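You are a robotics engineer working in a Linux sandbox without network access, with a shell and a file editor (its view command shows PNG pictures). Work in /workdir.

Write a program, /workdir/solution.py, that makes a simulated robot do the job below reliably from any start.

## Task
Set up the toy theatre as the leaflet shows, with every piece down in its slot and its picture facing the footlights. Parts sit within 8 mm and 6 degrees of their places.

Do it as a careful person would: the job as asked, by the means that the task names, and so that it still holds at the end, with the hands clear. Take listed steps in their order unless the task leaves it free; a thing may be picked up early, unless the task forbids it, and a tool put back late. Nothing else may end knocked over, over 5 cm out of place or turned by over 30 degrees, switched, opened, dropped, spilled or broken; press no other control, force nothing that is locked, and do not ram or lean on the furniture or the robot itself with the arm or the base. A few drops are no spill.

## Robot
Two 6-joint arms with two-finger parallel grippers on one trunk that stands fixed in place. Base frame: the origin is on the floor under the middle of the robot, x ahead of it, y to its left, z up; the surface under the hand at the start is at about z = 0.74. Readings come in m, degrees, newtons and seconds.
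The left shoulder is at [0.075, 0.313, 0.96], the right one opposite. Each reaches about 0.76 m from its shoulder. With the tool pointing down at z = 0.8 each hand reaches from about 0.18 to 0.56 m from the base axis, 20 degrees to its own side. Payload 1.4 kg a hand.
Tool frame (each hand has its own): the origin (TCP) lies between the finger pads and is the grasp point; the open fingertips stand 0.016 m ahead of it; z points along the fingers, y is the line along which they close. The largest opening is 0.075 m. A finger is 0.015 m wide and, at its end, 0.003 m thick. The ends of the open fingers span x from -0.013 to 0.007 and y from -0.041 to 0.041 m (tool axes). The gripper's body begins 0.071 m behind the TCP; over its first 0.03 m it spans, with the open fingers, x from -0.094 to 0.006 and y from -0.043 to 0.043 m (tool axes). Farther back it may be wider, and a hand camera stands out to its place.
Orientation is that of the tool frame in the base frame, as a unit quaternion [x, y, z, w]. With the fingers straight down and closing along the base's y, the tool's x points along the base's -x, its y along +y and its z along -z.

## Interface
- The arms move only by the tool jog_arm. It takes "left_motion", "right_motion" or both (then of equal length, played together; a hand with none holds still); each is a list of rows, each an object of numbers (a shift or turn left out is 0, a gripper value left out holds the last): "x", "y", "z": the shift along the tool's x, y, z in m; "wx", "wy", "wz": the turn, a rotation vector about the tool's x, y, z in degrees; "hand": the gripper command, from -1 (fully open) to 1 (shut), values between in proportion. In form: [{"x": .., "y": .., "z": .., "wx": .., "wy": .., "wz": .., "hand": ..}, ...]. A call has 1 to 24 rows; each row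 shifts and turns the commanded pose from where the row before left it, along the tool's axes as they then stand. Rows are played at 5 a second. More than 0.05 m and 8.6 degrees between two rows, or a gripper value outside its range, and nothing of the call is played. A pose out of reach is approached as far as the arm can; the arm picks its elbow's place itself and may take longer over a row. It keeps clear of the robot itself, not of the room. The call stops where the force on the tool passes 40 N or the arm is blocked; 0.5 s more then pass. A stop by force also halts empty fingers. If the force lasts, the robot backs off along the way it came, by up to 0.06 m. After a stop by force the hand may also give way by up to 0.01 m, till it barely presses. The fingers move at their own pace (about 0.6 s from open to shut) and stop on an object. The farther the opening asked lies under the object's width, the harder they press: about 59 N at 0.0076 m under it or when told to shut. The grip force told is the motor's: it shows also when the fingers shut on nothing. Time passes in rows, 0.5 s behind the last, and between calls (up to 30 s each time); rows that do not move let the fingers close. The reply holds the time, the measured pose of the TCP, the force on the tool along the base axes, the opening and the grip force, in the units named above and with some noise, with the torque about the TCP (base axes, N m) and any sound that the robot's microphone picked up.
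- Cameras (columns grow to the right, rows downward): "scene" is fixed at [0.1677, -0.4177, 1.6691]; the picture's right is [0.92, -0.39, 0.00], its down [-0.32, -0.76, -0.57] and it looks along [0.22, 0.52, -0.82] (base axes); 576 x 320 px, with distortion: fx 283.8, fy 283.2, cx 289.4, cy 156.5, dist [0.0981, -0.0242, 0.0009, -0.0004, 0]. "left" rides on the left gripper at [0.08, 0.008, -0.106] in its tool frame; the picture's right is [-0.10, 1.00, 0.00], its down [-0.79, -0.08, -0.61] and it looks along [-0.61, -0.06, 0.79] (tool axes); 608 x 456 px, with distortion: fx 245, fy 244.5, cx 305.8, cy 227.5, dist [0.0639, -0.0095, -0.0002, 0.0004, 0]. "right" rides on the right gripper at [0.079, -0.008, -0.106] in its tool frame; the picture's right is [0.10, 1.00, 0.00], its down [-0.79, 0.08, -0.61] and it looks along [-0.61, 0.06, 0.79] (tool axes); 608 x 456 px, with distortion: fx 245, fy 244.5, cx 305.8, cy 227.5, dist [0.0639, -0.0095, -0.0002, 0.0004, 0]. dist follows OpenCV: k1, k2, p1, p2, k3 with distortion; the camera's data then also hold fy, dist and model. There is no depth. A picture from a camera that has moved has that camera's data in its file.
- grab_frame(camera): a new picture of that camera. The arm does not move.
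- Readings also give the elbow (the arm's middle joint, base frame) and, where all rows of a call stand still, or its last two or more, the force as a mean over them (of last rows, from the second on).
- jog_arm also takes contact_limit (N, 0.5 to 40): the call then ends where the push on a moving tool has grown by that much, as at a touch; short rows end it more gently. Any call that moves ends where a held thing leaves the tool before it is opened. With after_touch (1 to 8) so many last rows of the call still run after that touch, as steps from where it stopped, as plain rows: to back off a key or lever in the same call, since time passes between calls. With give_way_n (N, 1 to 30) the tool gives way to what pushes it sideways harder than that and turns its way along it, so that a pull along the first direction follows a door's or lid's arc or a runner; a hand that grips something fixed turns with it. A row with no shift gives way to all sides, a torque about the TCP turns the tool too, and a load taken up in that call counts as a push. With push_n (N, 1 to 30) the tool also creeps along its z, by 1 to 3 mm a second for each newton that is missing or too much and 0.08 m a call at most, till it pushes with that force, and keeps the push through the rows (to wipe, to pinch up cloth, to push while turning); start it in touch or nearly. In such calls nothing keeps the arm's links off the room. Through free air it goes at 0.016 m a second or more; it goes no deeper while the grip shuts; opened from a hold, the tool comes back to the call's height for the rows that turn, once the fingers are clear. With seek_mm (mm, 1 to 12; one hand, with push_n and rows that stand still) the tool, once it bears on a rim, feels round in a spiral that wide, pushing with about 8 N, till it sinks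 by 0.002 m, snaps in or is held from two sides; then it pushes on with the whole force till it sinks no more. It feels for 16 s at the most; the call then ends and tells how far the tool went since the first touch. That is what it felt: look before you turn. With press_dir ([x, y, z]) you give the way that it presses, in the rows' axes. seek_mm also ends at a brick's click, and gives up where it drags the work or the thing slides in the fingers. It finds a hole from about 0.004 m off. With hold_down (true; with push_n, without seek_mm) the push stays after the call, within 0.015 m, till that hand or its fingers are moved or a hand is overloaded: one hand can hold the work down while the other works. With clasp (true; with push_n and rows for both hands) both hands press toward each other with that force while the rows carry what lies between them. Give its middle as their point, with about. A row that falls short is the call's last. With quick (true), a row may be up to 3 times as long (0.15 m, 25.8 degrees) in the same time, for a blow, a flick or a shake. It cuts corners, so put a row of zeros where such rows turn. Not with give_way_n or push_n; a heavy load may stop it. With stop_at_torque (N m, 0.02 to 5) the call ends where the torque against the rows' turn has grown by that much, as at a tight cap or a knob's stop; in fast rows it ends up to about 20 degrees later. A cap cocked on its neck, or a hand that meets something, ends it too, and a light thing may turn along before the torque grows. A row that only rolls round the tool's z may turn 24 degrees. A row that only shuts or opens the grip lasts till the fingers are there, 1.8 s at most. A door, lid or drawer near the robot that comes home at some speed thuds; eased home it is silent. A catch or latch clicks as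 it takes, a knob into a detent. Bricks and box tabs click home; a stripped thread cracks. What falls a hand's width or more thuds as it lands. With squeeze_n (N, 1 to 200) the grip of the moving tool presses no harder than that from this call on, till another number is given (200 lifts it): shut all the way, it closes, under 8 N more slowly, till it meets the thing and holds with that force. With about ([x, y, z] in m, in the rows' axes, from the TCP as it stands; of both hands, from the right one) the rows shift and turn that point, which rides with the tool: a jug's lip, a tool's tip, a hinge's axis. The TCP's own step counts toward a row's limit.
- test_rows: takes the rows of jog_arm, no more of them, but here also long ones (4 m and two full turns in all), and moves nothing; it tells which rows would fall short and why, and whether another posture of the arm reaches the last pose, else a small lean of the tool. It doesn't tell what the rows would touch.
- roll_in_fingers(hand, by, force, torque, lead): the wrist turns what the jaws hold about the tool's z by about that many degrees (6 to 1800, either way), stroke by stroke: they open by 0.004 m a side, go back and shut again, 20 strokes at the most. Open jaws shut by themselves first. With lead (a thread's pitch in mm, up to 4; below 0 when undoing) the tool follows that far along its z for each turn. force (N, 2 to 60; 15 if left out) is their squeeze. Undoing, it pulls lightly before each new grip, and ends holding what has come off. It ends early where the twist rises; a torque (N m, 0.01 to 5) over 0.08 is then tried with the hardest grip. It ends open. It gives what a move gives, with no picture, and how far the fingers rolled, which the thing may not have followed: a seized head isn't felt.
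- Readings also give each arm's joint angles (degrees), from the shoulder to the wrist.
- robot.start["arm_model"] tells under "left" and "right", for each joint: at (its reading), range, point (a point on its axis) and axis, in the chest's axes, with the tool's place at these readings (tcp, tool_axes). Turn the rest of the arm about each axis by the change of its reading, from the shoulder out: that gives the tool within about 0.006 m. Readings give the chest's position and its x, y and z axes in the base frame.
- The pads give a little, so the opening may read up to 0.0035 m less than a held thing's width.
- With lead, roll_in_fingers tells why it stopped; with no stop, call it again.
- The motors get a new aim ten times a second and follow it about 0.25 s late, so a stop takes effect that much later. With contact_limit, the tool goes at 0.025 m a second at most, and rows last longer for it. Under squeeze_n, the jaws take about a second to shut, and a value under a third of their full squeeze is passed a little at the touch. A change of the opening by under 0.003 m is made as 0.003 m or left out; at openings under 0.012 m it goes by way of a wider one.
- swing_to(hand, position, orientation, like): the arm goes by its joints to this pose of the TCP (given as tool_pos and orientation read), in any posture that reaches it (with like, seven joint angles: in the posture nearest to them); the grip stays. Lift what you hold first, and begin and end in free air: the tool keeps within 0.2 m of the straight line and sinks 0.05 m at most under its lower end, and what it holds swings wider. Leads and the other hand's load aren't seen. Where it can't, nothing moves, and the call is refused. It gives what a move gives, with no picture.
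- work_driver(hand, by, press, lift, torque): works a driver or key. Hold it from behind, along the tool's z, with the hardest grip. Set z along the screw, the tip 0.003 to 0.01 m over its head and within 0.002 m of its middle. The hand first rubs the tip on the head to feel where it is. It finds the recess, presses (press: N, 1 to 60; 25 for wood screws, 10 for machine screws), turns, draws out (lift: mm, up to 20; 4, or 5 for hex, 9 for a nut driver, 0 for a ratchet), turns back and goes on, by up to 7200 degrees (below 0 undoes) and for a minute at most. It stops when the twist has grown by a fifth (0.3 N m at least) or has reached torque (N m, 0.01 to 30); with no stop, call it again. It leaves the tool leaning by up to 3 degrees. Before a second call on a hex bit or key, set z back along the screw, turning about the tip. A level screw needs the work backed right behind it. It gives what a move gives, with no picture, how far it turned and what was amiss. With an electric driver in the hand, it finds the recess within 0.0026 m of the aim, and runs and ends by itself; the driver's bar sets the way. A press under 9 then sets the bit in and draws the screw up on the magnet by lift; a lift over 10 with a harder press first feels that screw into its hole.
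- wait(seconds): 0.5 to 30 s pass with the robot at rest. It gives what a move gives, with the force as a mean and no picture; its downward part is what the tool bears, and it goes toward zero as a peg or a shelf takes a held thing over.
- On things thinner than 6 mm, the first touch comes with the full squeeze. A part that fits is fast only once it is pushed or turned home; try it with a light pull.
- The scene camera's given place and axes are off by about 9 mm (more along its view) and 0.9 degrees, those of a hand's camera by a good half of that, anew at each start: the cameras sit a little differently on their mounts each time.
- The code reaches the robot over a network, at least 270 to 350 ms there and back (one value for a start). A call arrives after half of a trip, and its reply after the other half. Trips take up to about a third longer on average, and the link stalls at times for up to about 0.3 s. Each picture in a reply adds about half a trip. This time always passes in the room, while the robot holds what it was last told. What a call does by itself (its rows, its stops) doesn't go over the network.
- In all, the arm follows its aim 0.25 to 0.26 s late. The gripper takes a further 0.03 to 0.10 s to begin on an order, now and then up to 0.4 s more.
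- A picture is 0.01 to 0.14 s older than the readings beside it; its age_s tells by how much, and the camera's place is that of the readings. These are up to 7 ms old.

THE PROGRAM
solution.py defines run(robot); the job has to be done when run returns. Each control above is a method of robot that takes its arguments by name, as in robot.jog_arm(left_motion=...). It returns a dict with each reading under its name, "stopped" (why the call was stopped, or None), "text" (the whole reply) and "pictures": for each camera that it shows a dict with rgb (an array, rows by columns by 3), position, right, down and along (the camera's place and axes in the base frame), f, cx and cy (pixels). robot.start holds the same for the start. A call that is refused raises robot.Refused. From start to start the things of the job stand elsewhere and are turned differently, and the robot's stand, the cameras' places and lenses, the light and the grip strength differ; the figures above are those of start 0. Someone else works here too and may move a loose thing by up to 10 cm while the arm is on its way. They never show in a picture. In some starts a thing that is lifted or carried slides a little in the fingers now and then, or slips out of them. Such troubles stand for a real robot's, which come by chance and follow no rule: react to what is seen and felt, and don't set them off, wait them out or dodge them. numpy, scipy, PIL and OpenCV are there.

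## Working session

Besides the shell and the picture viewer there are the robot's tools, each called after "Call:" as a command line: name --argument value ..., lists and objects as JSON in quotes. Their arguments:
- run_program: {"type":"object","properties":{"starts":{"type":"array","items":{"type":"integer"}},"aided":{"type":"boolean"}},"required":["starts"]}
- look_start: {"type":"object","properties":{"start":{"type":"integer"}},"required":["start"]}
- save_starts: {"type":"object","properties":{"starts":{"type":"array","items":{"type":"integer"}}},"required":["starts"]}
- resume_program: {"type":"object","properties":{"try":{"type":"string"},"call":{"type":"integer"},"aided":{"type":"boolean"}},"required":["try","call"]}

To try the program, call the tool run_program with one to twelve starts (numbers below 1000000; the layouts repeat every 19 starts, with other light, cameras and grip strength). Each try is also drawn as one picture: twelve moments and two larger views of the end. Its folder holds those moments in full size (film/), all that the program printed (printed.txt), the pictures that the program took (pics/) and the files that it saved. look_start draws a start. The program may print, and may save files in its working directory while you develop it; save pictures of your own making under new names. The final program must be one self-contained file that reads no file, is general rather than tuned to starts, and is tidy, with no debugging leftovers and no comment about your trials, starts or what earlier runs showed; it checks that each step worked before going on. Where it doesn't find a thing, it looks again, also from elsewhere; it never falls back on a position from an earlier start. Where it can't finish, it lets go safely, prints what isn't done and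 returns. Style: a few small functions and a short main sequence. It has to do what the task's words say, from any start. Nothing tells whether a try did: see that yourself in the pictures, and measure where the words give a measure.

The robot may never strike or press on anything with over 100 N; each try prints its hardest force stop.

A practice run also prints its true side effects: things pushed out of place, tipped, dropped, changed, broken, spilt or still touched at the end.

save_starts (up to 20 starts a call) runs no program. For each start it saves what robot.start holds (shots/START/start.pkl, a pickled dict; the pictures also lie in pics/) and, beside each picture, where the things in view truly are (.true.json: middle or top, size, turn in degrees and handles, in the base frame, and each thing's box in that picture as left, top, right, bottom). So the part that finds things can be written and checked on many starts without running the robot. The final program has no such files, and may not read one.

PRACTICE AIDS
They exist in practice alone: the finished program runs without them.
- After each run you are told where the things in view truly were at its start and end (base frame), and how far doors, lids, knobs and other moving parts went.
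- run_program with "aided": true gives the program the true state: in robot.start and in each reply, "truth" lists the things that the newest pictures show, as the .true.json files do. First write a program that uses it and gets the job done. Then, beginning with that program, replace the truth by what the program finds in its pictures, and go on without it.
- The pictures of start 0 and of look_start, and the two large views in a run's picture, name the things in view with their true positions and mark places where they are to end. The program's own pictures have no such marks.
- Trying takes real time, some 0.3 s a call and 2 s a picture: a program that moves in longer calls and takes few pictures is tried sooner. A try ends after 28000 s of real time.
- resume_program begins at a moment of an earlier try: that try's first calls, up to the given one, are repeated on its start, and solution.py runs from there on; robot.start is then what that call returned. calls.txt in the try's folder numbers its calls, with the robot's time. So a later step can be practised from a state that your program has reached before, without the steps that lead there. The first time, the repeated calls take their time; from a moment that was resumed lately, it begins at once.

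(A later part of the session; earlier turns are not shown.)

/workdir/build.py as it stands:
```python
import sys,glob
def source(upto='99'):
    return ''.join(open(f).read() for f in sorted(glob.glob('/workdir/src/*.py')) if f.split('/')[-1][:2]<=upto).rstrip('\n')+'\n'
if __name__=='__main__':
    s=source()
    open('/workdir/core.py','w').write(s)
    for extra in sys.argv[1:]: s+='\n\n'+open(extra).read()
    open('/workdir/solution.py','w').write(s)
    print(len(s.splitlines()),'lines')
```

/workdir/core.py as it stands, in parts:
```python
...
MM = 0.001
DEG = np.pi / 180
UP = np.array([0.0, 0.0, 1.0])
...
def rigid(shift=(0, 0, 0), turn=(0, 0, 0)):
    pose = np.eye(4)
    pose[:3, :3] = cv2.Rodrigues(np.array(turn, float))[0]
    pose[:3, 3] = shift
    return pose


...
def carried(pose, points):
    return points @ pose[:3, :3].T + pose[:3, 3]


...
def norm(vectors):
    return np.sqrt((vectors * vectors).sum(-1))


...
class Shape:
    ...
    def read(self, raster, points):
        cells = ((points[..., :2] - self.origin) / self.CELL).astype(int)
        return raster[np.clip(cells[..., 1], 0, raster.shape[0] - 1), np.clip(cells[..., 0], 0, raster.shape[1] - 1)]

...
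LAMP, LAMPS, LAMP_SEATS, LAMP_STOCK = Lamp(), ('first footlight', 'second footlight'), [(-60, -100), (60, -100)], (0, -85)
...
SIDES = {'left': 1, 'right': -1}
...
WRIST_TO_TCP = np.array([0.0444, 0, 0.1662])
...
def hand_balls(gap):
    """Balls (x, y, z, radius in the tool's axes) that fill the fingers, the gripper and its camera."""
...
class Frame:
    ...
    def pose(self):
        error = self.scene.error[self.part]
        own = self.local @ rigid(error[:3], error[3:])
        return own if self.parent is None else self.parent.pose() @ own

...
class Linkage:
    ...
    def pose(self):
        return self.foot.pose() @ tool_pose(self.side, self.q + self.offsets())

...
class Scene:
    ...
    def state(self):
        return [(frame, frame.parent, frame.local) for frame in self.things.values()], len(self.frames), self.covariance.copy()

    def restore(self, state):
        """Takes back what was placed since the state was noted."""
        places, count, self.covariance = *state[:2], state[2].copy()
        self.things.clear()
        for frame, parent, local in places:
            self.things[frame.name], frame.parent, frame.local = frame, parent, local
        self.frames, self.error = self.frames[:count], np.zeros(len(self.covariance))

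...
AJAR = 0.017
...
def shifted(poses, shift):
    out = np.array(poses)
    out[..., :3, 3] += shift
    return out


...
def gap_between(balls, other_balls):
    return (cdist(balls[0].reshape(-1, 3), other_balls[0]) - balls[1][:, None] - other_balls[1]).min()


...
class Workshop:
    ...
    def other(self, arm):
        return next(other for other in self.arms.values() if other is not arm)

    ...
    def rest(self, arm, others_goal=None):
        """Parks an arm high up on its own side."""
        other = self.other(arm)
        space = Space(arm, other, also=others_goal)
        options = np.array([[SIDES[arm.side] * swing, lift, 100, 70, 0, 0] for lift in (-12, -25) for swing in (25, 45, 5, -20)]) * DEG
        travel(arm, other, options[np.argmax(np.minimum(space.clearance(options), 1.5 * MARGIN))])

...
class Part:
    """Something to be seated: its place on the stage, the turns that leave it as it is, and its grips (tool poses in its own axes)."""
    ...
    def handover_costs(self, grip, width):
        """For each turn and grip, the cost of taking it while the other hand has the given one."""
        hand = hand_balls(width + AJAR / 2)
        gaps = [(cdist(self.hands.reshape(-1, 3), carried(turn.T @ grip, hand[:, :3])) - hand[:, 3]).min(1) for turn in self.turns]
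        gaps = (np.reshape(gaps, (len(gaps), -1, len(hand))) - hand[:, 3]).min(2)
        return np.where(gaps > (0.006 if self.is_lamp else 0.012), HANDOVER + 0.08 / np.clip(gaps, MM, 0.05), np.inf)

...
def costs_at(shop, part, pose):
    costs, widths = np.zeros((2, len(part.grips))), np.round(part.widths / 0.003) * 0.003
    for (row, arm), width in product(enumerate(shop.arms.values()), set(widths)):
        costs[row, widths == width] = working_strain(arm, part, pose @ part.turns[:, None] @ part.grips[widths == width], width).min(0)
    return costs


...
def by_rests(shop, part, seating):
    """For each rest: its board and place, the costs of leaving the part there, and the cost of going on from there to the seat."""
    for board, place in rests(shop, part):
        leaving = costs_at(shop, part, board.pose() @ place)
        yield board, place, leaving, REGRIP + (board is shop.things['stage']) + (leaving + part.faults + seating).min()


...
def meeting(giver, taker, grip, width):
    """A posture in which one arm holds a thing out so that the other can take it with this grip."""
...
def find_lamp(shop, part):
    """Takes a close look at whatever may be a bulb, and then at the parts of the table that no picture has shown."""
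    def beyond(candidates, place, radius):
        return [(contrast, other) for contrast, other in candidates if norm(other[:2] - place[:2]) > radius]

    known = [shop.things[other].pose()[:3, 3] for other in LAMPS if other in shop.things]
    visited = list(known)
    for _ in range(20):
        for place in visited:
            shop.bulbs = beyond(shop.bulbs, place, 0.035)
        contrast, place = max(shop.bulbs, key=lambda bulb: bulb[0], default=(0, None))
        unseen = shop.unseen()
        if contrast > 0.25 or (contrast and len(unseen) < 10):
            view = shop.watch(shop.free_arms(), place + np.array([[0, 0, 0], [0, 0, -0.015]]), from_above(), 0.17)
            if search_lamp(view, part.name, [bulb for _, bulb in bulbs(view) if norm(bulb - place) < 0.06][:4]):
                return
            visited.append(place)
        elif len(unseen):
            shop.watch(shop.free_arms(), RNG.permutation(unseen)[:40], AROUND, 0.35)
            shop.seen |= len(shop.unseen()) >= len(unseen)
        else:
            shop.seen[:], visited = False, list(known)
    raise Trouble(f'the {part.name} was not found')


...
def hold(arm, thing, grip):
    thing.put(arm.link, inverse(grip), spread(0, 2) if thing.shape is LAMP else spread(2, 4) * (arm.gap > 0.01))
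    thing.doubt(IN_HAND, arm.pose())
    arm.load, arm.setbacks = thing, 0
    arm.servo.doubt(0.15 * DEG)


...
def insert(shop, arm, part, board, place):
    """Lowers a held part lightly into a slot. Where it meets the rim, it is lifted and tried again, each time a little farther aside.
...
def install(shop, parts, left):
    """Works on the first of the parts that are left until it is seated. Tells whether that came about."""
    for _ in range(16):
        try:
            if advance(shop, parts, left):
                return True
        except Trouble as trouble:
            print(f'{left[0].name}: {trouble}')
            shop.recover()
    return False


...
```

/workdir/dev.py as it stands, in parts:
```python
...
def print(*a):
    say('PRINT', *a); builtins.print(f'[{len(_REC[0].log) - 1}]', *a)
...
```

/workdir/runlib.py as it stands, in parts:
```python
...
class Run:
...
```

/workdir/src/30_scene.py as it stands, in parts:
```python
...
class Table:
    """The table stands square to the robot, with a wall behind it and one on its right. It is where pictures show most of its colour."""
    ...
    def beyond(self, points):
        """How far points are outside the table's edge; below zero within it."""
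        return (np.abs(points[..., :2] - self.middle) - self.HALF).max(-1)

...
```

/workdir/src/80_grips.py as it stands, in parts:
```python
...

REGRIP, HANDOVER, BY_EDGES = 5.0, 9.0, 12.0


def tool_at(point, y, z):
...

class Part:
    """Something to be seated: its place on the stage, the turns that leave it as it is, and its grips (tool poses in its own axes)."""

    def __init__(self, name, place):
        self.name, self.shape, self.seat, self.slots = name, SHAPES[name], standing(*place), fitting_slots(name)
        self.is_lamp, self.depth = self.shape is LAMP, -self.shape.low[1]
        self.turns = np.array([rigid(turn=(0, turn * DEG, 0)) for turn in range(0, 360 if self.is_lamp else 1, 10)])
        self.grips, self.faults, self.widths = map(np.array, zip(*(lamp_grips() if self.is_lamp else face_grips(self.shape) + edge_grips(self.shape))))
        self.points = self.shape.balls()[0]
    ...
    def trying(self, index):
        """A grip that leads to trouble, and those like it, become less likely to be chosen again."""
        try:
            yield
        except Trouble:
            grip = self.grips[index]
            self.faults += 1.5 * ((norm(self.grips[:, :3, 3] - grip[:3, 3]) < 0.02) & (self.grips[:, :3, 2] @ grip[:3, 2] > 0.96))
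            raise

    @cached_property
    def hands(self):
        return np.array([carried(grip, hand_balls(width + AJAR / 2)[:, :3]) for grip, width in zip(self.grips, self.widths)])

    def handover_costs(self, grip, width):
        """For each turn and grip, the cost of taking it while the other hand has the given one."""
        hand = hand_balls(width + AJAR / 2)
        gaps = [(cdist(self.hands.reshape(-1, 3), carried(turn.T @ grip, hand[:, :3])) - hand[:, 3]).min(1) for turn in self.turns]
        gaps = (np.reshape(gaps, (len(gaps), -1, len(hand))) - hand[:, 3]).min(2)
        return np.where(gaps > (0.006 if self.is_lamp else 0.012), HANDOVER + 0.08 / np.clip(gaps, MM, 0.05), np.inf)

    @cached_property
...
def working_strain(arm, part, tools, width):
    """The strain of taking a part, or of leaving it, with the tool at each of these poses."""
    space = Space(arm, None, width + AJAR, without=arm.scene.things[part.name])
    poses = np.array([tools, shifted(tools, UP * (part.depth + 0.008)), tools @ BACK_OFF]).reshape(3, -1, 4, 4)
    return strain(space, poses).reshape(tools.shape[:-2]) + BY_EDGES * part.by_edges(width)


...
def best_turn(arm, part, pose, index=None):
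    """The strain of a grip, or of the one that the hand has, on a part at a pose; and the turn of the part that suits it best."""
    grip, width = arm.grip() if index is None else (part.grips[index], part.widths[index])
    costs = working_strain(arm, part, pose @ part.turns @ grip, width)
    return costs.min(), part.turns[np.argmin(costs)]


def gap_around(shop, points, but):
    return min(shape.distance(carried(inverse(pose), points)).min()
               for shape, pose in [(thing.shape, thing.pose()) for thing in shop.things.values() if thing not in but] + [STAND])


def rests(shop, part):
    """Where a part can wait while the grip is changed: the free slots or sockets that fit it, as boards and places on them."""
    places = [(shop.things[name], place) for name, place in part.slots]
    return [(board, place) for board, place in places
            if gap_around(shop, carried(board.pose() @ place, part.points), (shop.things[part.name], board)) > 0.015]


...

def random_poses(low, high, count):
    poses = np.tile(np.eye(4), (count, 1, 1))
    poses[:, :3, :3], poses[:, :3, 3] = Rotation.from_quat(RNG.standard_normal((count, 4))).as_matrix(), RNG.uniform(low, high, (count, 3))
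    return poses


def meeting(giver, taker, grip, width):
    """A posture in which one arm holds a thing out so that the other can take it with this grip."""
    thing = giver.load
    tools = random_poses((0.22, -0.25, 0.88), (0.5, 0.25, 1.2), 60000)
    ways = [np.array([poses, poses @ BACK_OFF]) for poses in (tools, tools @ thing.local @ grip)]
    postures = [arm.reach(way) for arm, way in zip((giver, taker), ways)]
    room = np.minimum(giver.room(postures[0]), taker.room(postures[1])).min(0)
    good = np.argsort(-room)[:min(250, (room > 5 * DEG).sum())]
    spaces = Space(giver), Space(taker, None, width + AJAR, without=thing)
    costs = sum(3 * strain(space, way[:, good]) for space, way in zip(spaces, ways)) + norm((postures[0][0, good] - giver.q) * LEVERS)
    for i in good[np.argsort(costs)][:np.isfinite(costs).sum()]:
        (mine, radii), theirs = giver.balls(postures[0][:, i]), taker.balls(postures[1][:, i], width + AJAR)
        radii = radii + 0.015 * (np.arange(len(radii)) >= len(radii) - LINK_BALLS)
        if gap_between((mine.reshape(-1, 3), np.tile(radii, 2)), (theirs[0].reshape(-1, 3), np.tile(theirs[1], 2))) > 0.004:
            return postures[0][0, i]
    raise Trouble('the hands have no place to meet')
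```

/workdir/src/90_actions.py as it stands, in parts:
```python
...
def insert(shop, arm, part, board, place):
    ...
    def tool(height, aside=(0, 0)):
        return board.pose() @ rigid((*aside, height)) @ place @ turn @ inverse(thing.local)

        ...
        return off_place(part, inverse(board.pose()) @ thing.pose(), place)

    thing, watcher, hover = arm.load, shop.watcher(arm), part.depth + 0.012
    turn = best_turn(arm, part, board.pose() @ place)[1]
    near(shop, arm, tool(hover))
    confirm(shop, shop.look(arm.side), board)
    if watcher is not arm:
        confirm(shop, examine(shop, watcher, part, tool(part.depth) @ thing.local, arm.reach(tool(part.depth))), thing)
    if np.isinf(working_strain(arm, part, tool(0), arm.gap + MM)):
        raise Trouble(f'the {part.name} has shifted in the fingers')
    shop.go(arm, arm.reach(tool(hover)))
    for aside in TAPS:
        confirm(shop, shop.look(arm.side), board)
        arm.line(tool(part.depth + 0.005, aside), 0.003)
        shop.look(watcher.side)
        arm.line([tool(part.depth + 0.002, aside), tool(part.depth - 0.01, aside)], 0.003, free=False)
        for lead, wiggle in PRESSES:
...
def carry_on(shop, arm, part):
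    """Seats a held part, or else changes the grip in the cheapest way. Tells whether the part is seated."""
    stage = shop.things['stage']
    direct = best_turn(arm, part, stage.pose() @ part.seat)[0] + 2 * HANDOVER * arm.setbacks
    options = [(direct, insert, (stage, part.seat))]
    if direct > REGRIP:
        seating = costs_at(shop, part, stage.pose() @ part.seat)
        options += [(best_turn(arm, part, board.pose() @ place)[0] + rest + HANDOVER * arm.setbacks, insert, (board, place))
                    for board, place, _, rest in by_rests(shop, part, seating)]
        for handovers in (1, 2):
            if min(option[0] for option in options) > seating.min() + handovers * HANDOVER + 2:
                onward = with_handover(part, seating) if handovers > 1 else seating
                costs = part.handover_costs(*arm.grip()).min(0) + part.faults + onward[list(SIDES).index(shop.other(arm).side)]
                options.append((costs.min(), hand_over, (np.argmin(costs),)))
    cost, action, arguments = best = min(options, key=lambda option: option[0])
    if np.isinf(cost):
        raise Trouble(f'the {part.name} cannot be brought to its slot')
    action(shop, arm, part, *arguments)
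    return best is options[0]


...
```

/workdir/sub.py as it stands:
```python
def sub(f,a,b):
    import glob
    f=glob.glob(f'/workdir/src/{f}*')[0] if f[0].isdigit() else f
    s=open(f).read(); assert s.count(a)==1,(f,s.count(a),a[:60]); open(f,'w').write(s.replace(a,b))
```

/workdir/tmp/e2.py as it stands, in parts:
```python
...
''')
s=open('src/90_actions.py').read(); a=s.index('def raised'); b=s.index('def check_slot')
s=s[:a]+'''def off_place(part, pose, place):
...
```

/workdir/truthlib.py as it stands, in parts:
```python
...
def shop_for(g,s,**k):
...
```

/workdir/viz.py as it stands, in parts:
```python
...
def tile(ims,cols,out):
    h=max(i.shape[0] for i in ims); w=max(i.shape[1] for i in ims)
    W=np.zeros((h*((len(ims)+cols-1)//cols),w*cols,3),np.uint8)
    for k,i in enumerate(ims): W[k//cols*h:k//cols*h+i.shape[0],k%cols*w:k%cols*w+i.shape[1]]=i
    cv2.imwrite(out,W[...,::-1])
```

```bash
cd /workdir && python3 build.py dev.py && cat > tmp/g3.py <<'E'
import sys; sys.path.insert(0,'/workdir')
import core, numpy as np, time, truthlib
np.set_printoptions(precision=1,suppress=True,linewidth=220)
from core import *
shop=truthlib.shop_for(core,15)
def exact(part,i,j,turn):
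    g,t=part.grips[i],turn@part.grips[j]; out=[]
    def balls(p,w,back):
        h=hand_balls(w); return np.vstack([carried(p@rigid((0,0,-b)),h[:,:3]) for b in back]),np.tile(h[:,3],len(back))
    B=(0,.012,.024,.035)
    return min(gap_between(balls(g,part.widths[i],(0,)),balls(t,part.widths[j]+AJAR,B)),gap_between(balls(g,part.widths[i]+AJAR,B),balls(t,part.widths[j],(0,))))
for name in (LAMPS[0],'sky','castle'):
    part=Part(name,(0,0)); t=time.time(); H=part.all_handover_costs; print(name,len(part.grips),'H',round(time.time()-t,1),np.isfinite(H).mean())
    pairs=np.argwhere(np.isfinite(H)); r=np.random.default_rng(0); pairs=pairs[r.choice(len(pairs),24,replace=False)]
    for i,j in pairs:
        turn=part.turns[np.argmin(part.handover_costs(part.grips[i],part.widths[i])[:,j])]
        res=[]
        for arm in shop.arms.values():
            th=shop.things[name]; st=shop.scene.state(); hold(arm,th,part.grips[i]); arm.reading=dict(arm.reading); arm.reading[arm.side+'_finger_gap']=part.widths[i]-MM
            t=time.time()
            try: meeting(arm,shop.other(arm),turn@part.grips[j],part.widths[j]); res.append('ok')
            except Trouble: res.append('FAIL')
            arm.load=None; shop.scene.restore(st)
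        ang=np.degrees(np.arccos(part.grips[i][:3,2]@(turn@part.grips[j])[:3,2]))
        print(' ',i,j,'H %.1f exact %.1f ang %.0f'%(H[i,j],exact(part,i,j,turn)*1000,ang),res,'%.1fs'%(time.time()-t))
E
python3 tmp/g3.py
```

```text
2328 lines
first footlight 56 H 2.3 0.3201530612244898
  54 35 H 12.9 exact 20.4 ang 150 ['ok', 'ok'] 0.3s
  41 45 H 13.2 exact 17.9 ang 105 ['ok', 'ok'] 0.4s
  44 21 H 19.1 exact 7.1 ang 92 ['ok', 'ok'] 0.4s
  0 44 H 16.4 exact 9.2 ang 91 ['ok', 'ok'] 0.4s
  2 50 H 15.4 exact 11.8 ang 152 ['ok', 'ok'] 0.3s
  4 55 H 16.6 exact 11.2 ang 150 ['ok', 'ok'] 0.4s
  52 40 H 13.1 exact 19.6 ang 150 ['ok', 'ok'] 0.4s
  11 55 H 16.2 exact 11.0 ang 124 ['ok', 'ok'] 0.3s
  45 2 H 15.8 exact 11.9 ang 109 ['ok', 'ok'] 0.4s
  23 44 H 20.1 exact 6.1 ang 90 ['ok', 'ok'] 0.4s
  18 49 H 17.3 exact 6.6 ang 111 ['ok', 'ok'] 0.4s
  42 6 H 18.6 exact 7.3 ang 100 ['ok', 'ok'] 0.4s
  1 42 H 19.0 exact 7.2 ang 110 ['ok', 'ok'] 0.4s
  19 48 H 15.7 exact 10.3 ang 105 ['ok', 'ok'] 0.4s
  50 9 H 15.0 exact 13.2 ang 132 ['ok', 'ok'] 0.3s
  44 15 H 15.6 exact 10.6 ang 95 ['ok', 'ok'] 0.4s
  38 55 H 13.0 exact 20.0 ang 147 ['ok', 'ok'] 0.3s
  45 41 H 13.2 exact 17.9 ang 105 ['ok', 'ok'] 0.4s
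  43 34 H 13.2 exact 17.5 ang 85 ['ok', 'ok'] 0.5s
  47 20 H 21.1 exact 3.7 ang 95 ['ok', 'ok'] 0.5s
  50 35 H 12.8 exact 20.9 ang 150 ['ok', 'ok'] 0.4s
  38 53 H 12.9 exact 20.6 ang 165 ['ok', 'ok'] 0.4s
  53 37 H 12.9 exact 20.6 ang 170 ['ok', 'ok'] 0.4s
  49 39 H 12.9 exact 19.7 ang 142 ['ok', 'ok'] 0.4s
sky 510 H 9.6 0.4817070357554787
  502 207 H 10.6 exact 130.5 ang 90 ['ok', 'ok'] 0.3s
  327 508 H 12.2 exact 23.7 ang 90 ['ok', 'ok'] 0.4s
  382 53 H 10.6 exact 78.9 ang 110 ['ok', 'ok'] 0.5s
  1 187 H 12.6 exact 20.7 ang 100 ['ok', 'ok'] 0.4s
  16 358 H 10.6 exact 186.5 ang 130 ['ok', 'ok'] 0.3s
  30 281 H 12.0 exact 25.8 ang 80 ['ok', 'ok'] 0.5s
  487 214 H 10.6 exact 153.8 ang 90 ['ok', 'ok'] 0.4s
  75 410 H 10.6 exact 182.9 ang 110 ['ok', 'ok'] 0.4s
  390 131 H 10.6 exact 61.1 ang 80 ['ok', 'ok'] 0.5s
  158 176 H 14.6 exact -18.0 ang 10 ['FAIL', 'FAIL'] 0.6s
  131 465 H 10.6 exact 121.0 ang 107 ['ok', 'ok'] 0.5s
  338 99 H 10.6 exact 67.8 ang 70 ['ok', 'ok'] 0.5s
  6 422 H 10.6 exact 100.7 ang 170 ['ok', 'ok'] 0.3s
  137 437 H 11.5 exact 32.6 ang 110 ['ok', 'ok'] 0.4s
  462 208 H 10.6 exact 68.0 ang 70 ['ok', 'ok'] 0.5s
  384 55 H 10.6 exact 177.2 ang 110 ['ok', 'ok'] 0.5s
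  305 436 H 12.8 exact 19.9 ang 60 ['ok', 'ok'] 0.5s
  401 9 H 10.6 exact 175.9 ang 160 ['FAIL', 'FAIL'] 0.4s
  367 104 H 10.6 exact 57.3 ang 80 ['ok', 'ok'] 0.5s
  426 175 H 10.6 exact 131.7 ang 80 ['ok', 'ok'] 0.5s
  471 184 H 10.6 exact 92.6 ang 70 ['ok', 'ok'] 0.5s
  300 19 H 10.6 exact 134.5 ang 100 ['ok', 'ok'] 0.5s
  493 106 H 10.6 exact 146.4 ang 90 ['ok', 'ok'] 0.5s
  461 183 H 10.6 exact 48.6 ang 120 ['ok', 'ok'] 0.5s
castle 660 H 16.5 0.2026813590449954
  652 402 H 14.1 exact 13.1 ang 90 ['ok', 'ok'] 0.4s
  529 608 H 10.6 exact 59.3 ang 108 ['ok', 'ok'] 0.5s
  574 618 H 14.1 exact 17.2 ang 160 ['ok', 'ok'] 0.4s
  2 420 H 14.1 exact 14.0 ang 150 ['ok', 'ok'] 0.4s
  37 645 H 12.0 exact 26.7 ang 72 ['ok', 'ok'] 0.4s
  70 354 H 11.3 exact 33.4 ang 100 ['ok', 'ok'] 0.5s
  640 331 H 11.1 exact 38.1 ang 90 ['ok', 'ok'] 0.4s
  160 324 H 13.2 exact 18.1 ang 60 ['ok', 'ok'] 0.4s
  589 59 H 10.6 exact 85.9 ang 90 ['ok', 'ok'] 0.5s
  300 630 H 10.6 exact 102.6 ang 110 ['ok', 'ok'] 0.5s
  258 569 H 10.6 exact 60.2 ang 110 ['ok', 'ok'] 0.5s
  544 228 H 13.0 exact 19.6 ang 110 ['ok', 'ok'] 0.5s
  16 638 H 10.6 exact 54.1 ang 106 ['ok', 'ok'] 0.4s
  266 613 H 12.0 exact 25.3 ang 90 ['ok', 'ok'] 0.4s
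  625 120 H 10.6 exact 100.2 ang 90 ['ok', 'ok'] 0.4s
  580 596 H 11.2 exact 35.3 ang 160 ['ok', 'ok'] 0.4s
  499 627 H 10.6 exact 68.2 ang 97 ['ok', 'ok'] 0.4s
  592 345 H 10.6 exact 44.8 ang 90 ['ok', 'ok'] 0.4s
  569 504 H 13.0 exact 19.3 ang 97 ['ok', 'ok'] 0.4s
  603 342 H 10.6 exact 63.4 ang 73 ['ok', 'ok'] 0.4s
  630 358 H 10.6 exact 59.7 ang 107 ['ok', 'ok'] 0.4s
  493 114 H 13.2 exact 20.3 ang 120 ['ok', 'ok'] 0.4s
  644 503 H 11.6 exact 30.0 ang 101 ['ok', 'ok'] 0.4s
  624 476 H 10.6 exact 57.5 ang 80 ['ok', 'ok'] 0.4s
```

```bash
cd /workdir && grep -n "TAKE\|first_grip\|grip \[\|got\|HAND_OVER\|PRINT" runs/016_start34/dev.txt | head -30; cat > tmp/g4.py <<'E'
exec(open('tmp/g3.py').read().split("for name in")[0])
part=Part(LAMPS[0],(0,0)); H=part.all_handover_costs
for i in (9,11,13,15,17,19,20,21,22,23,24,25,26,28,30,32):
    o=[]
    for j in np.flatnonzero(np.isfinite(H[i])):
        turn=part.turns[np.argmin(part.handover_costs(part.grips[i],part.widths[i])[:,j])]
        o.append('%d:%.0f/%.0f'%(j,H[i,j],exact(part,i,j,turn)*1000))
    print(i,*o)
E
python3 tmp/g4.py
```

```text
16:[19 59s]   first_grip  first footlight -> (29.5 left 24) cpu 3.6
17:[19 59s]   first_grip  second footlight -> (5.56 right 9) cpu 0.4
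18:[19 59s]   first_grip  first footlight -> (29.4 left 24) cpu 1.5
19:[19 59s]   first_grip  second footlight -> (5.55 right 9) cpu 0.3
20:[19 59s]   first_grip  first footlight -> (29.4 left 24) cpu 1.4
21:[19 59s]   first_grip  second footlight -> (5.55 right 9) cpu 0.3
22:[19 59s]   first_grip  first footlight -> (29.4 left 24) cpu 1.5
23:[19 59s] TAKE  first footlight
24:[19 59s]   first_grip  first footlight -> (29.4 left 24) cpu 1.5
25:[19 59s]   grip [-10.   7.   0.] z [ 1. -0.  0.] y [0. 0. 1.]
30:[27 92s]   got [ 2.2  9.5 10.  90.   0.3  0.3] gap 0.0166
33:[28 94s] HAND_OVER  left first footlight 34
34:[28 94s] PRINT first footlight: the hands have no place to meet
35:[29 97s] HAND_OVER  left first footlight 36
36:[29 97s] PRINT first footlight: the hands have no place to meet
37:[30 100s] HAND_OVER  left first footlight 34
38:[30 100s] PRINT first footlight: the hands have no place to meet
39:[31 103s] HAND_OVER  left first footlight 36
40:[31 103s] PRINT first footlight: the hands have no place to meet
41:[32 106s] HAND_OVER  left first footlight 34
42:[32 106s] PRINT first footlight: the hands have no place to meet
43:[33 109s] HAND_OVER  left first footlight 36
44:[33 109s] PRINT first footlight: the hands have no place to meet
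45:[34 113s] HAND_OVER  left first footlight 34
46:[34 113s] PRINT first footlight: the hands have no place to meet
47:[35 116s] HAND_OVER  left first footlight 36
48:[35 116s] PRINT first footlight: the hands have no place to meet
49:[36 119s] HAND_OVER  left first footlight 34
50:[36 119s] PRINT first footlight: the hands have no place to meet
51:[37 122s] HAND_OVER  left first footlight 36
9 32:22/6 42:19/8 43:17/8 44:16/10 45:15/13 46:15/14 47:15/14 48:15/14 49:15/13 50:15/13 51:15/13 52:15/13 53:15/13 54:15/13 55:16/11
11 42:19/7 43:17/8 44:16/11 45:15/13 46:15/14 47:15/14 48:15/14 49:15/13 50:15/13 51:15/13 52:15/13 53:15/13 54:15/13 55:16/11
13 42:19/7 43:17/8 44:16/11 45:15/13 46:15/14 47:14/14 48:15/14 49:15/14 50:15/13 51:15/14 52:15/13 53:15/13 54:15/13 55:16/11
15 42:19/7 43:17/8 44:16/11 45:15/13 46:15/13 47:14/14 48:15/13 49:15/13 50:15/13 51:15/13 52:15/13 53:15/13 54:15/12 55:16/11
17 42:19/7 43:17/8 44:16/11 45:15/13 46:15/13 47:14/13 48:15/13 49:15/13 50:15/13 51:15/13 52:15/13 53:15/12 54:15/12 55:16/11
19 43:22/4 44:18/7 45:17/10 46:17/10 47:16/11 48:16/10 49:16/10 50:16/10 51:17/10 52:17/10 53:17/9 54:17/9 55:19/8
20 47:21/4 48:21/3 49:22/4
21 44:19/7 45:17/9 46:17/10 47:16/10 48:16/10 49:16/9 50:17/9 51:17/9 52:17/9 53:17/9 54:18/8 55:20/8
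22 33:22/3 34:21/3 35:22/3
23 44:20/6 45:18/7 46:17/8 47:17/8 48:16/8 49:17/8 50:17/7 51:17/7 52:18/7 53:18/7 54:18/7 55:21/6
24 33:19/4 34:19/4 35:19/4 36:20/4 37:20/4 38:21/3
25 45:20/4 46:18/4 47:17/5 48:17/6 49:17/6 50:18/5 51:18/5 52:18/5 53:18/4 54:20/4 55:22/3
26 33:17/6 34:18/6 35:18/6 36:18/6 37:18/6 38:18/6 39:20/5
28 33:17/8 34:17/8 35:17/8 36:17/9 37:18/8 38:18/8 39:19/7 40:22/6
30 1:22/3 2:22/3 33:17/10 34:17/10 35:17/10 36:17/10 37:17/10 38:17/10 39:18/8 40:20/6
32 1:21/5 2:20/5 3:20/5 9:22/6 33:16/10 34:16/10 35:16/11 36:16/11 37:17/11 38:17/10 39:17/8 40:19/7 41:22/6
```

```bash
cd /workdir && cat > tmp/g5.py <<'E'
import sys; sys.path.insert(0,'/workdir')
import core, numpy as np
np.set_printoptions(precision=2,suppress=True,linewidth=200)
from core import *
from runlib import Run
R=Run('016_start34'); ks=sorted(R.snaps); print(ks[:20])
shop,cam,pic=R.shop([k for k in ks if k[0]>=20][0][0],vars(core))
for n,t in shop.things.items():
    if t.parent is None: print(n,t.pose()[:3,3],t.pose()[:3,1] if n in LAMPS else t.pose()[:3,0])
for seat in LAMP_SEATS:
    part=Part(LAMPS[0],seat); t=shop.things[part.name]
    seating=costs_at(shop,part,shop.things['stage'].pose()@part.seat); taking=costs_at(shop,part,t.pose())
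    print((shop.things['stage'].pose()@part.seat)[:3,3])
    for n,c in (('take',taking),('seat',seating)):
        for a in (0,1): print(n,a,*['%d:%.1f'%(i,c[a,i]) for i in np.flatnonzero(np.isfinite(c[a]))])
for b,p,l,r in by_rests(shop,part,seating):
    print(b.name,(b.pose()@p)[:3,3],r)
    for a in (0,1): print('  ',a,*['%d:%.1f'%(i,l[a,i]) for i in np.flatnonzero(np.isfinite(l[a]))])
E
python3 tmp/g5.py; ls runs/016_start34/*.png runs/016_start34/*.jpg | head -20
```

```text
[(0, 'left'), (0, 'right'), (0, 'scene'), (2, 'left'), (4, 'left'), (6, 'left'), (9, 'right'), (11, 'right'), (13, 'right'), (16, 'left'), (19, 'left'), (23, 'left'), (25, 'left'), (45, 'left')]
left holder [0.39 0.49 0.77] [ 0.2  -0.98 -0.  ]
right holder [ 0.37 -0.19  0.77] [-0.24 -0.97  0.  ]
leaflet [0.64 0.21 0.74] [-0.07 -1.   -0.01]
stage [0.41 0.15 0.79] [-0.06 -1.   -0.  ]
first footlight [0.24 0.51 0.75] [-0.97 -0.26  0.  ]
second footlight [0.58 0.04 0.75] [-0.  0.  1.]
[0.31 0.22 0.79]
take 0 14:4.6 16:4.1 18:3.7 20:5.4 22:4.4 24:3.5
take 1
seat 0 0:5.7 1:4.6 2:3.8 3:3.2 4:2.7 5:3.3 6:4.2 7:5.7 9:3.2 10:3.9 11:3.4 13:3.6 15:3.6 17:3.7 33:1.1 34:1.0 35:1.0 36:0.9 37:0.9 38:0.9 39:1.0 40:1.0 41:1.0
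seat 1 0:5.5 1:4.6 6:5.7 7:6.3 9:3.0 11:3.1 13:3.2 15:3.3 17:3.3 33:0.9 34:1.0 39:2.5 40:1.6 41:1.6
[0.3  0.1  0.79]
take 0 14:4.6 16:4.1 18:3.7 20:5.4 22:4.4 24:3.5
take 1
seat 0 0:5.6 1:4.5 2:3.7 3:3.1 4:2.7 5:3.3 6:4.2 7:5.7 9:3.1 10:4.0 11:3.4 13:4.3 15:5.7 33:1.0 34:1.0 35:0.9 36:0.9 37:0.9 38:0.9 39:0.9 40:1.0 41:1.0
seat 1 0:5.5 1:4.5 2:3.7 3:3.2 4:2.8 5:3.4 6:4.3 7:5.8 9:3.1 11:3.2 13:3.3 15:3.4 17:3.6 33:0.9 34:0.9 35:0.9 36:0.9 37:1.0 38:1.0 39:1.0 40:1.1 41:1.1
stage [0.31 0.22 0.79] 11.381685370115875
   0 0:5.7 1:4.6 2:3.8 3:3.2 4:2.7 5:3.3 6:4.2 7:5.7 9:3.2 10:3.9 11:3.4 13:3.6 15:3.6 17:3.7 33:1.1 34:1.0 35:1.0 36:0.9 37:0.9 38:0.9 39:1.0 40:1.0 41:1.0
   1 0:5.5 1:4.6 6:5.7 7:6.3 9:3.0 11:3.1 13:3.2 15:3.3 17:3.3 33:0.9 34:1.0 39:2.5 40:1.6 41:1.6
stage [0.3  0.1  0.79] 11.387034033492569
   0 0:5.6 1:4.5 2:3.7 3:3.1 4:2.7 5:3.3 6:4.2 7:5.7 9:3.1 10:4.0 11:3.4 13:4.3 15:5.7 33:1.0 34:1.0 35:0.9 36:0.9 37:0.9 38:0.9 39:0.9 40:1.0 41:1.0
   1 0:5.5 1:4.5 2:3.7 3:3.2 4:2.8 5:3.4 6:4.3 7:5.8 9:3.1 11:3.2 13:3.3 15:3.4 17:3.6 33:0.9 34:0.9 35:0.9 36:0.9 37:1.0 38:1.0 39:1.0 40:1.1 41:1.1
left holder [0.31 0.48 0.77] 10.371606493468995
   0 0:5.6 1:4.6 2:3.7 3:3.1 4:2.7 5:3.3 6:4.2 7:5.7 9:3.2 10:3.9 11:3.3 12:9.0 13:3.4 15:3.5 33:1.0 34:1.0 35:0.9 36:0.9 37:0.9 38:0.9 39:0.9 40:1.0 41:1.0
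   1
right holder [ 0.28 -0.17  0.77] 10.556549374799964
   0 0:5.5 1:4.5 2:3.7 3:4.5 4:3.1 5:3.6 9:3.0 11:3.1 13:3.2 15:3.3 33:0.9 34:0.9 35:0.9 37:1.3 38:2.0
   1 0:5.8 1:4.6 2:3.8 3:3.2 4:2.7 5:3.3 6:4.2 7:5.7 9:3.5 11:3.7 13:6.8 33:1.2 34:1.1 35:1.0 36:1.0 37:0.9 38:0.9 39:1.0 40:1.0 41:1.1
runs/016_start34/film.png
runs/016_start34/v000_left.jpg
runs/016_start34/v000_right.jpg
runs/016_start34/v000_scene.jpg
runs/016_start34/v002_left.jpg
runs/016_start34/v004_left.jpg
runs/016_start34/v006_left.jpg
runs/016_start34/v009_right.jpg
runs/016_start34/v011_right.jpg
runs/016_start34/v013_right.jpg
runs/016_start34/v016_left.jpg
runs/016_start34/v019_left.jpg
runs/016_start34/v023_left.jpg
runs/016_start34/v025_left.jpg
runs/016_start34/v045_left.jpg
```

```bash
cd /workdir && cat src/30_scene.py | sed -n '95,181p'
```

```text
    GRID = np.array(list(product(XS, YS, [TABLE_Z])))

    def __init__(self):
        self.middle, self.votes = np.array([0.5, 0.15]), np.zeros((len(self.XS), len(self.YS)))

    def learn(self, view):
        warmth = pick(view.tones, view.spots(self.GRID))[:, 0, 1:].sum(1)
        self.votes += (view.in_sight(self.GRID) * np.sign(warmth - 0.55)).reshape(self.votes.shape)
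        xs, ys = np.arange(0.42, 0.63, 0.01), np.arange(0.2, -0.15, -0.01)
        rows, columns = (np.clip((half - np.abs(line - middles[:, None])) / self.STEP + 0.5, 0, 1)
                         for half, line, middles in zip(self.HALF, (self.XS, self.YS), (xs, ys)))
        self.middle = np.array(list(product(xs, ys)))[np.argmax(rows @ self.votes @ columns.T)]

    def beyond(self, points):
        """How far points are outside the table's edge; below zero within it."""
        return (np.abs(points[..., :2] - self.middle) - self.HALF).max(-1)

    def within_reach(self):
        """Which spots of the grid are places on the table that a hand may get to."""
        return (self.beyond(self.GRID) < -0.01) & (cdist(self.GRID, [shoulder(side) for side in SIDES]).min(1) < 0.68)

    def room(self):
        """The lowest and the highest corner of the free space over the table."""
        return np.array([-0.2, self.middle[1] - self.HALF[1] - 0.085, TABLE_Z]), np.array([self.middle[0] + self.HALF[0], 0.85, 2])


class Scene:
    """All frames, and their joint uncertainty. `error` is a correction that is being tried and isn't absorbed yet."""

    def __init__(self):
        self.frames, self.things, self.table = [], {}, Table()
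        self.error, self.covariance = np.zeros(0), np.zeros((0, 0))

    def add(self, frame, deviation):
        first = len(self.error)
        self.frames.append(frame)
        self.error = np.r_[self.error, 0 * deviation]
        self.covariance = np.pad(self.covariance, (0, len(deviation)))
        self.covariance[first:, first:] = np.diag(deviation ** 2)
        return slice(first, len(self.error))

    def place(self, name, shape, parent, local, deviation):
        if name in self.things:
            self.things[name].put(parent, local, deviation)
        else:
            self.things[name] = Frame(self, parent, local, deviation, shape, name)
        return self.things[name]

    def state(self):
        return [(frame, frame.parent, frame.local) for frame in self.things.values()], len(self.frames), self.covariance.copy()

    def restore(self, state):
        """Takes back what was placed since the state was noted."""
        places, count, self.covariance = *state[:2], state[2].copy()
        self.things.clear()
        for frame, parent, local in places:
            self.things[frame.name], frame.parent, frame.local = frame, parent, local
        self.frames, self.error = self.frames[:count], np.zeros(len(self.covariance))

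    def with_riders(self, thing):
        return [thing] + [other for other in self.things.values() if other.parent is thing]

    def solve(self, slopes, misses, weights):
        """The correction that fits these measurements, taken at the present one, and the covariance that goes with it."""
        weighted = slopes.T * weights
        covariance = np.linalg.solve(np.eye(len(self.error)) + self.covariance @ (weighted @ slopes), self.covariance)
        return covariance @ (weighted @ (misses + slopes @ self.error)), (covariance + covariance.T) / 2

    def accept(self, error, covariance):
        for frame in self.frames:
            frame.absorb(error[frame.part])
        self.error, self.covariance = 0 * error, covariance

    def know(self, slopes, misses, deviation):
        self.accept(*self.solve(slopes, misses, np.ones(len(misses)) / deviation ** 2))

    def cast(self, eye, rays):
        """What rays (base axes) meet first: the multiple of each ray, and the ink there."""
        depth = (TABLE_Z - eye[2]) / np.minimum(rays[:, 2], -1e-6)
        ink = np.where(self.table.beyond(eye + depth[:, None] * rays) < 0, INK['table'], INK['unknown'])
        for shape, pose in [(thing.shape, thing.pose()) for thing in self.things.values()] + [STAND]:
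            back = inverse(pose)
            its_depth, its_ink = shape.hit(carried(back, eye), rays @ back[:3, :3].T)
            ink = np.where(its_depth < depth, its_ink, ink)
            depth = np.minimum(its_depth, depth)
        return depth, ink
```

```bash
cd /workdir && tail -12 runs/016_start34/dev.txt; cat sub.py; ls runs/016_start34 | grep -v jpg
```

```text
[40 131s] HAND_OVER  left first footlight 34
[40 131s] PRINT first footlight: the hands have no place to meet
[41 134s] HAND_OVER  left first footlight 36
[41 134s] PRINT first footlight: the hands have no place to meet
[42 137s] HAND_OVER  left first footlight 34
[42 137s] PRINT first footlight: the hands have no place to meet
[43 140s] FINISH  
[43 140s] LAY_DOWN  left first footlight [226. 515. 750.]
[45 143s] look left left ho:1.00 stage:1.00 first f:0.94  grip[-1.  -0.1 -0.4  0.   0.1 -0.4]
[46 146s]   line left miss [-0.1 -2.6 -1.7] [ 0.7 -0.  -0.2] F [-0.6, 1.1, 1.1]
[48 150s]   line left miss [1.3 0.2 1. ] [-0.2  0.  -0.3] F [-0.9, 0.4, -3.3]
[50 154s] PRINT Not done: first footlight, second footlight, teal wave, blue wave, ship, castle, lighthouse, tree, cliff, sky, arch
def sub(f,a,b):
    import glob
    f=glob.glob(f'/workdir/src/{f}*')[0] if f[0].isdigit() else f
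    s=open(f).read(); assert s.count(a)==1,(f,s.count(a),a[:60]); open(f,'w').write(s.replace(a,b))
calls.txt
dev.txt
film
film.png
log.pkl
pics
printed.txt
snaps.pkl
solution.py
```

```bash
cd /workdir && sed -n '85,95p' src/30_scene.py && cp -r src tmp/src_016 && python3 - <<'E'
from sub import sub
s=open('src/80_grips.py').read()
a=s.index('def rests(shop, part):'); b=s.index('def random_poses')
s=s[:a]+'''def lying_places(shop, lamp):
    """Poses of a footlight that lies, turned in various ways, on the freest spot of the table at either side and in the middle."""
    def freedom(spot):
        return min(gap_around(shop, spot[None], [shop.things[lamp.name]]), -shop.table.beyond(spot) / 2, 0.07) - 0.1 * abs(spot[0] - 0.3)

    spots = Table.GRID[np.abs(Table.GRID[:, 0] - 0.35) < 0.12] + UP * LAMP.RADIUS
    best = [max(spots[np.abs(spots[:, 1] - y) < 0.18], key=freedom) for y in (-0.35, 0, 0.35)]
    return [rigid(spot, (0, 0, turn * DEG)) for spot in best if freedom(spot) > 0.02 for turn in range(0, 360, 60)]


def rests(shop, part):
    """Where a part can wait while the grip is changed: in free slots or sockets that fit it, or on the table. As boards and places."""
    places = [(shop.things[name], place) for name, place in part.slots]
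    free = [(board, place) for board, place in places
            if gap_around(shop, carried(board.pose() @ place, part.points), (shop.things[part.name], board)) > 0.015]
    return free + [(None, pose) for pose in (lying_places(shop, part) if part.is_lamp else [])]


def pose_on(board, place):
    return board.pose() @ place if board else place


def detours(shop, part):
    """The cost of the cheapest way to the seat, by rests and handovers: from each grip, and from each rest."""
    stage, places = shop.things['stage'], rests(shop, part)
    onward = costs_at(shop, part, stage.pose() @ part.seat)
    leaving = np.reshape([costs_at(shop, part, pose_on(*rest)) for rest in places], (-1, *onward.shape))
    regrips = np.array([REGRIP + (board is stage) + 2 * (board is None) for board, _ in places])
    for _ in range(3):
        handing = (part.all_handover_costs + (part.faults + onward[::-1])[:, None]).min(2)
        resting = regrips + (leaving + part.faults + onward).min((1, 2))
        onward = np.min([onward, handing, *(leaving + resting[:, None, None])], 0)
    return onward, zip(places, regrips + (leaving + part.faults + onward).min((1, 2)))


def first_grip(shop, part):
    """The cost of the cheapest way from where a part is to its seat, and the arm and the index of the grip that it begins with."""
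    taking = costs_at(shop, part, shop.things[part.name].pose()) + part.faults
    onward = costs_at(shop, part, shop.things['stage'].pose() @ part.seat)
    if (taking + onward).min() > taking.min() + onward.min() + REGRIP + 2:
        onward = detours(shop, part)[0]
    side, index = np.unravel_index(np.argmin(taking + onward), taking.shape)
    return (taking + onward).min(), list(shop.arms.values())[side], index


'''+s[b:]
open('src/80_grips.py','w').write(s)
sub('80','''        """A grip that leads to trouble, and those like it, become less likely to be chosen again."""
        try:
            yield
        except Trouble:
            grip = self.grips[index]
            self.faults += 1.5 * ((norm(self.grips[:, :3, 3] - grip[:3, 3]) < 0.02) & (self.grips[:, :3, 2] @ grip[:3, 2] > 0.96))
            raise
''','''        """A grip, and those like it, become less likely to be chosen again; the more so if it ends in trouble."""
        grip = self.grips[index]
        alike = (norm(self.grips[:, :3, 3] - grip[:3, 3]) < 0.02) & (self.grips[:, :3, 2] @ grip[:3, 2] > 0.96)
        self.faults += 2 * alike
        yield
        self.faults -= 1.5 * alike
''')
sub('80','''    @cached_property
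    def hands(self):
        return np.array([carried(grip, hand_balls(width + AJAR / 2)[:, :3]) for grip, width in zip(self.grips, self.widths)])
''','''    @cached_property
    def hands(self):
        return np.array([carried(grip, hand_and_wrist(width)[:, :3]) for grip, width in zip(self.grips, self.widths)])
''')
sub('80','''        hand = hand_balls(width + AJAR / 2)
        gaps =''','''        hand = hand_and_wrist(width)
        gaps =''')
sub('80','''class Part:''','''def hand_and_wrist(width):
    """Balls that fill a hand, half way between holding a thing of this width and letting it go, and the room that its wrist needs."""
    return np.vstack([hand_balls(width + AJAR / 2), [-WRIST_TO_TCP[0], 0, -0.2, 0.085]])


class Part:''')
sub('80','''np.tile(theirs[1], 2))) > 0.004:''','''np.tile(theirs[1], 2))) > 0.002:''')
sub('80','''    costs = working_strain(arm, part, pose @ part.turns @ grip, width)
''','''    costs = working_strain(arm, part, shifted(pose, UP * LAST_BIT * (index is None)) @ part.turns @ grip, width)
''')
sub('80','''REGRIP, HANDOVER, BY_EDGES = 5.0, 9.0, 12.0
''','''REGRIP, HANDOVER, BY_EDGES = 5.0, 9.0, 12.0
LAST_BIT = 0.0025  # A part that is let go this far above its place drops into it.
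''')
sub('90','''working_strain(arm, part, tool(0), arm.gap + MM)''','''working_strain(arm, part, tool(LAST_BIT), arm.gap + MM)''')
s=open('src/90_actions.py').read()
a=s.index('    if direct > REGRIP:'); b=s.index('    cost, action, arguments = best')
s=s[:a]+'''    if direct > REGRIP + 3:
        onward, from_rests = detours(shop, part)
        for (board, place), cost in from_rests:
            cost += best_turn(arm, part, pose_on(board, place))[0] + HANDOVER * arm.setbacks
            options.append((cost, insert, (board, place)) if board else (cost, lay_down, (place,)))
        costs = part.handover_costs(*arm.grip()).min(0) + part.faults + onward[list(SIDES).index(shop.other(arm).side)]
        options.append((costs.min(), hand_over, (np.argmin(costs),)))
'''+s[b:]
open('src/90_actions.py','w').write(s)
sub('99','for _ in range(16):','for _ in range(20):')
E
python3 build.py dev.py && timeout 560 python3 oracle.py 15 7 101 11
```

```text
        self.scene.covariance *= np.outer(fade, fade)
        self.scene.covariance[play, play] += np.diag(self.PLAY ** 2 * (1 - kept ** 2))
        self.errors[6:] *= kept
        self.q = q


class Table:
    """The table stands square to the robot, with a wall behind it and one on its right. It is where pictures show most of its colour."""
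    HALF, STEP = np.array([0.35, 0.65]), 0.02
    XS, YS = np.arange(0.01, 1.1, STEP), np.arange(-0.89, 1, STEP)
    GRID = np.array(list(product(XS, YS, [TABLE_Z])))
2345 lines
== 15 []: HAND_OVER left first footlight 33 | HAND_OVER left sky 83 | REST right lighthouse right holder [-71. -30. 0.]
   [227] The theatre is set up.
   calls 228 robot 619 real 130 cpu 129
== 7 []: HAND_OVER right sky 442 | HAND_OVER right arch 551 | REST left castle stage [-100. -36. 0.] | REST right castle right holder [-71. -30. 0.] | REST right lighthouse right holder [-71. -30. 0.] | REST right tree stage [-100. -36. 0.]
   [287] The theatre is set up.
   calls 288 robot 822 real 190 cpu 184
== 101 [('left holder', [0.064, -0.024], 11)]: HAND_OVER left sky 246 | HAND_OVER right sky 357 | REST left castle stage [-100. -36. 0.] | REST right lighthouse right holder [-71. -30. 0.]
   [252] The theatre is set up.
   calls 253 robot 712 real 141 cpu 132
== 11 []: 
   [191] The theatre is set up.
   calls 192 robot 530 real 84 cpu 79
```

```bash
cd /workdir && grep "first_grip  first\|HAND_OVER" tmp/or15/dev.txt | head -8; cat > tmp/g5.py <<'E'
import sys; sys.path.insert(0,'/workdir')
import core, numpy as np, time
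np.set_printoptions(precision=2,suppress=True,linewidth=200)
from core import *
from runlib import Run
R=Run('016_start34'); ks=sorted(R.snaps)
shop,cam,pic=R.shop([k for k in ks if k[0]>=20][0][0],vars(core))
part=Part(LAMPS[0],LAMP_SEATS[0]); t=shop.things[part.name]
t0=time.time(); onward,rs=detours(shop,part); print(time.time()-t0); taking=costs_at(shop,part,t.pose())
print(*['%d:%.1f+%.1f'%(i,taking[0,i]+part.faults[i],onward[0,i]) for i in np.flatnonzero(np.isfinite(taking[0]))])
for (b,p),c in rs:
    P=pose_on(b,p); l=costs_at(shop,part,P)
    print(b and b.name,P[:3,3],P[:3,1],'%.1f'%c,*['%d:%.1f'%(i,l[0,i]) for i in (14,16,18,20,22,24)])
E
python3 tmp/g5.py
```

```text
[8 21s]   first_grip  first footlight -> (29.5 left 24) cpu 7.1
[8 21s]   first_grip  first footlight -> (29.4 left 24) cpu 4.8
[8 21s]   first_grip  first footlight -> (29.4 left 24) cpu 4.7
[8 21s]   first_grip  first footlight -> (29.4 left 24) cpu 4.7
[8 21s]   first_grip  first footlight -> (29.4 left 24) cpu 4.9
[14 33s] HAND_OVER  left first footlight 33
[190 516s] HAND_OVER  left sky 83
6.8620874881744385
14:6.2+35.8 16:5.7+35.6 18:5.3+35.1 20:7.1+36.2 22:6.2+26.2 24:5.4+24.0
stage [0.31 0.22 0.79] [ 0. -0.  1.] 11.4 14:inf 16:inf 18:inf 20:inf 22:inf 24:inf
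stage [0.3  0.1  0.79] [ 0. -0.  1.] 11.4 14:inf 16:inf 18:inf 20:inf 22:inf 24:inf
left holder [0.31 0.48 0.77] [-0. -0.  1.] 10.4 14:inf 16:inf 18:inf 20:inf 22:inf 24:inf
right holder [ 0.28 -0.17  0.77] [ 0. -0.  1.] 10.8 14:inf 16:inf 18:inf 20:inf 22:inf 24:inf
None [ 0.31 -0.39  0.75] [0. 1. 0.] 30.5 14:inf 16:inf 18:inf 20:inf 22:inf 24:inf
None [ 0.31 -0.39  0.75] [-0.87  0.5   0.  ] 30.4 14:inf 16:inf 18:inf 20:inf 22:inf 24:inf
None [ 0.31 -0.39  0.75] [-0.87 -0.5   0.  ] 31.6 14:inf 16:inf 18:inf 20:inf 22:inf 24:inf
None [ 0.31 -0.39  0.75] [-0. -1.  0.] 32.0 14:inf 16:inf 18:inf 20:inf 22:inf 24:inf
None [ 0.31 -0.39  0.75] [ 0.87 -0.5   0.  ] 16.0 14:inf 16:inf 18:inf 20:inf 22:inf 24:inf
None [ 0.31 -0.39  0.75] [0.87 0.5  0.  ] 32.4 14:inf 16:inf 18:inf 20:inf 22:inf 24:inf
None [ 0.25 -0.01  0.75] [0. 1. 0.] 31.0 14:inf 16:inf 18:inf 20:5.2 22:4.3 24:3.5
None [ 0.25 -0.01  0.75] [-0.87  0.5   0.  ] 30.4 14:inf 16:inf 18:inf 20:inf 22:inf 24:inf
None [ 0.25 -0.01  0.75] [-0.87 -0.5   0.  ] 43.4 14:inf 16:inf 18:inf 20:inf 22:inf 24:inf
None [ 0.25 -0.01  0.75] [-0. -1.  0.] 30.4 14:inf 16:inf 18:inf 20:inf 22:inf 24:inf
None [ 0.25 -0.01  0.75] [ 0.87 -0.5   0.  ] 34.0 14:inf 16:inf 18:inf 20:inf 22:inf 24:inf
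None [ 0.25 -0.01  0.75] [0.87 0.5  0.  ] 39.4 14:inf 16:4.0 18:3.7 20:5.4 22:4.4 24:inf
None [0.25 0.33 0.75] [0. 1. 0.] 31.5 14:inf 16:inf 18:inf 20:6.1 22:4.8 24:4.1
None [0.25 0.33 0.75] [-0.87  0.5   0.  ] 31.1 14:inf 16:inf 18:inf 20:inf 22:inf 24:inf
None [0.25 0.33 0.75] [-0.87 -0.5   0.  ] 31.1 14:inf 16:inf 18:inf 20:inf 22:inf 24:inf
None [0.25 0.33 0.75] [-0. -1.  0.] 31.3 14:inf 16:4.4 18:3.8 20:5.8 22:4.8 24:3.9
None [0.25 0.33 0.75] [ 0.87 -0.5   0.  ] inf 14:inf 16:inf 18:inf 20:inf 22:inf 24:inf
None [0.25 0.33 0.75] [0.87 0.5  0.  ] 48.6 14:inf 16:inf 18:inf 20:inf 22:inf 24:inf
```

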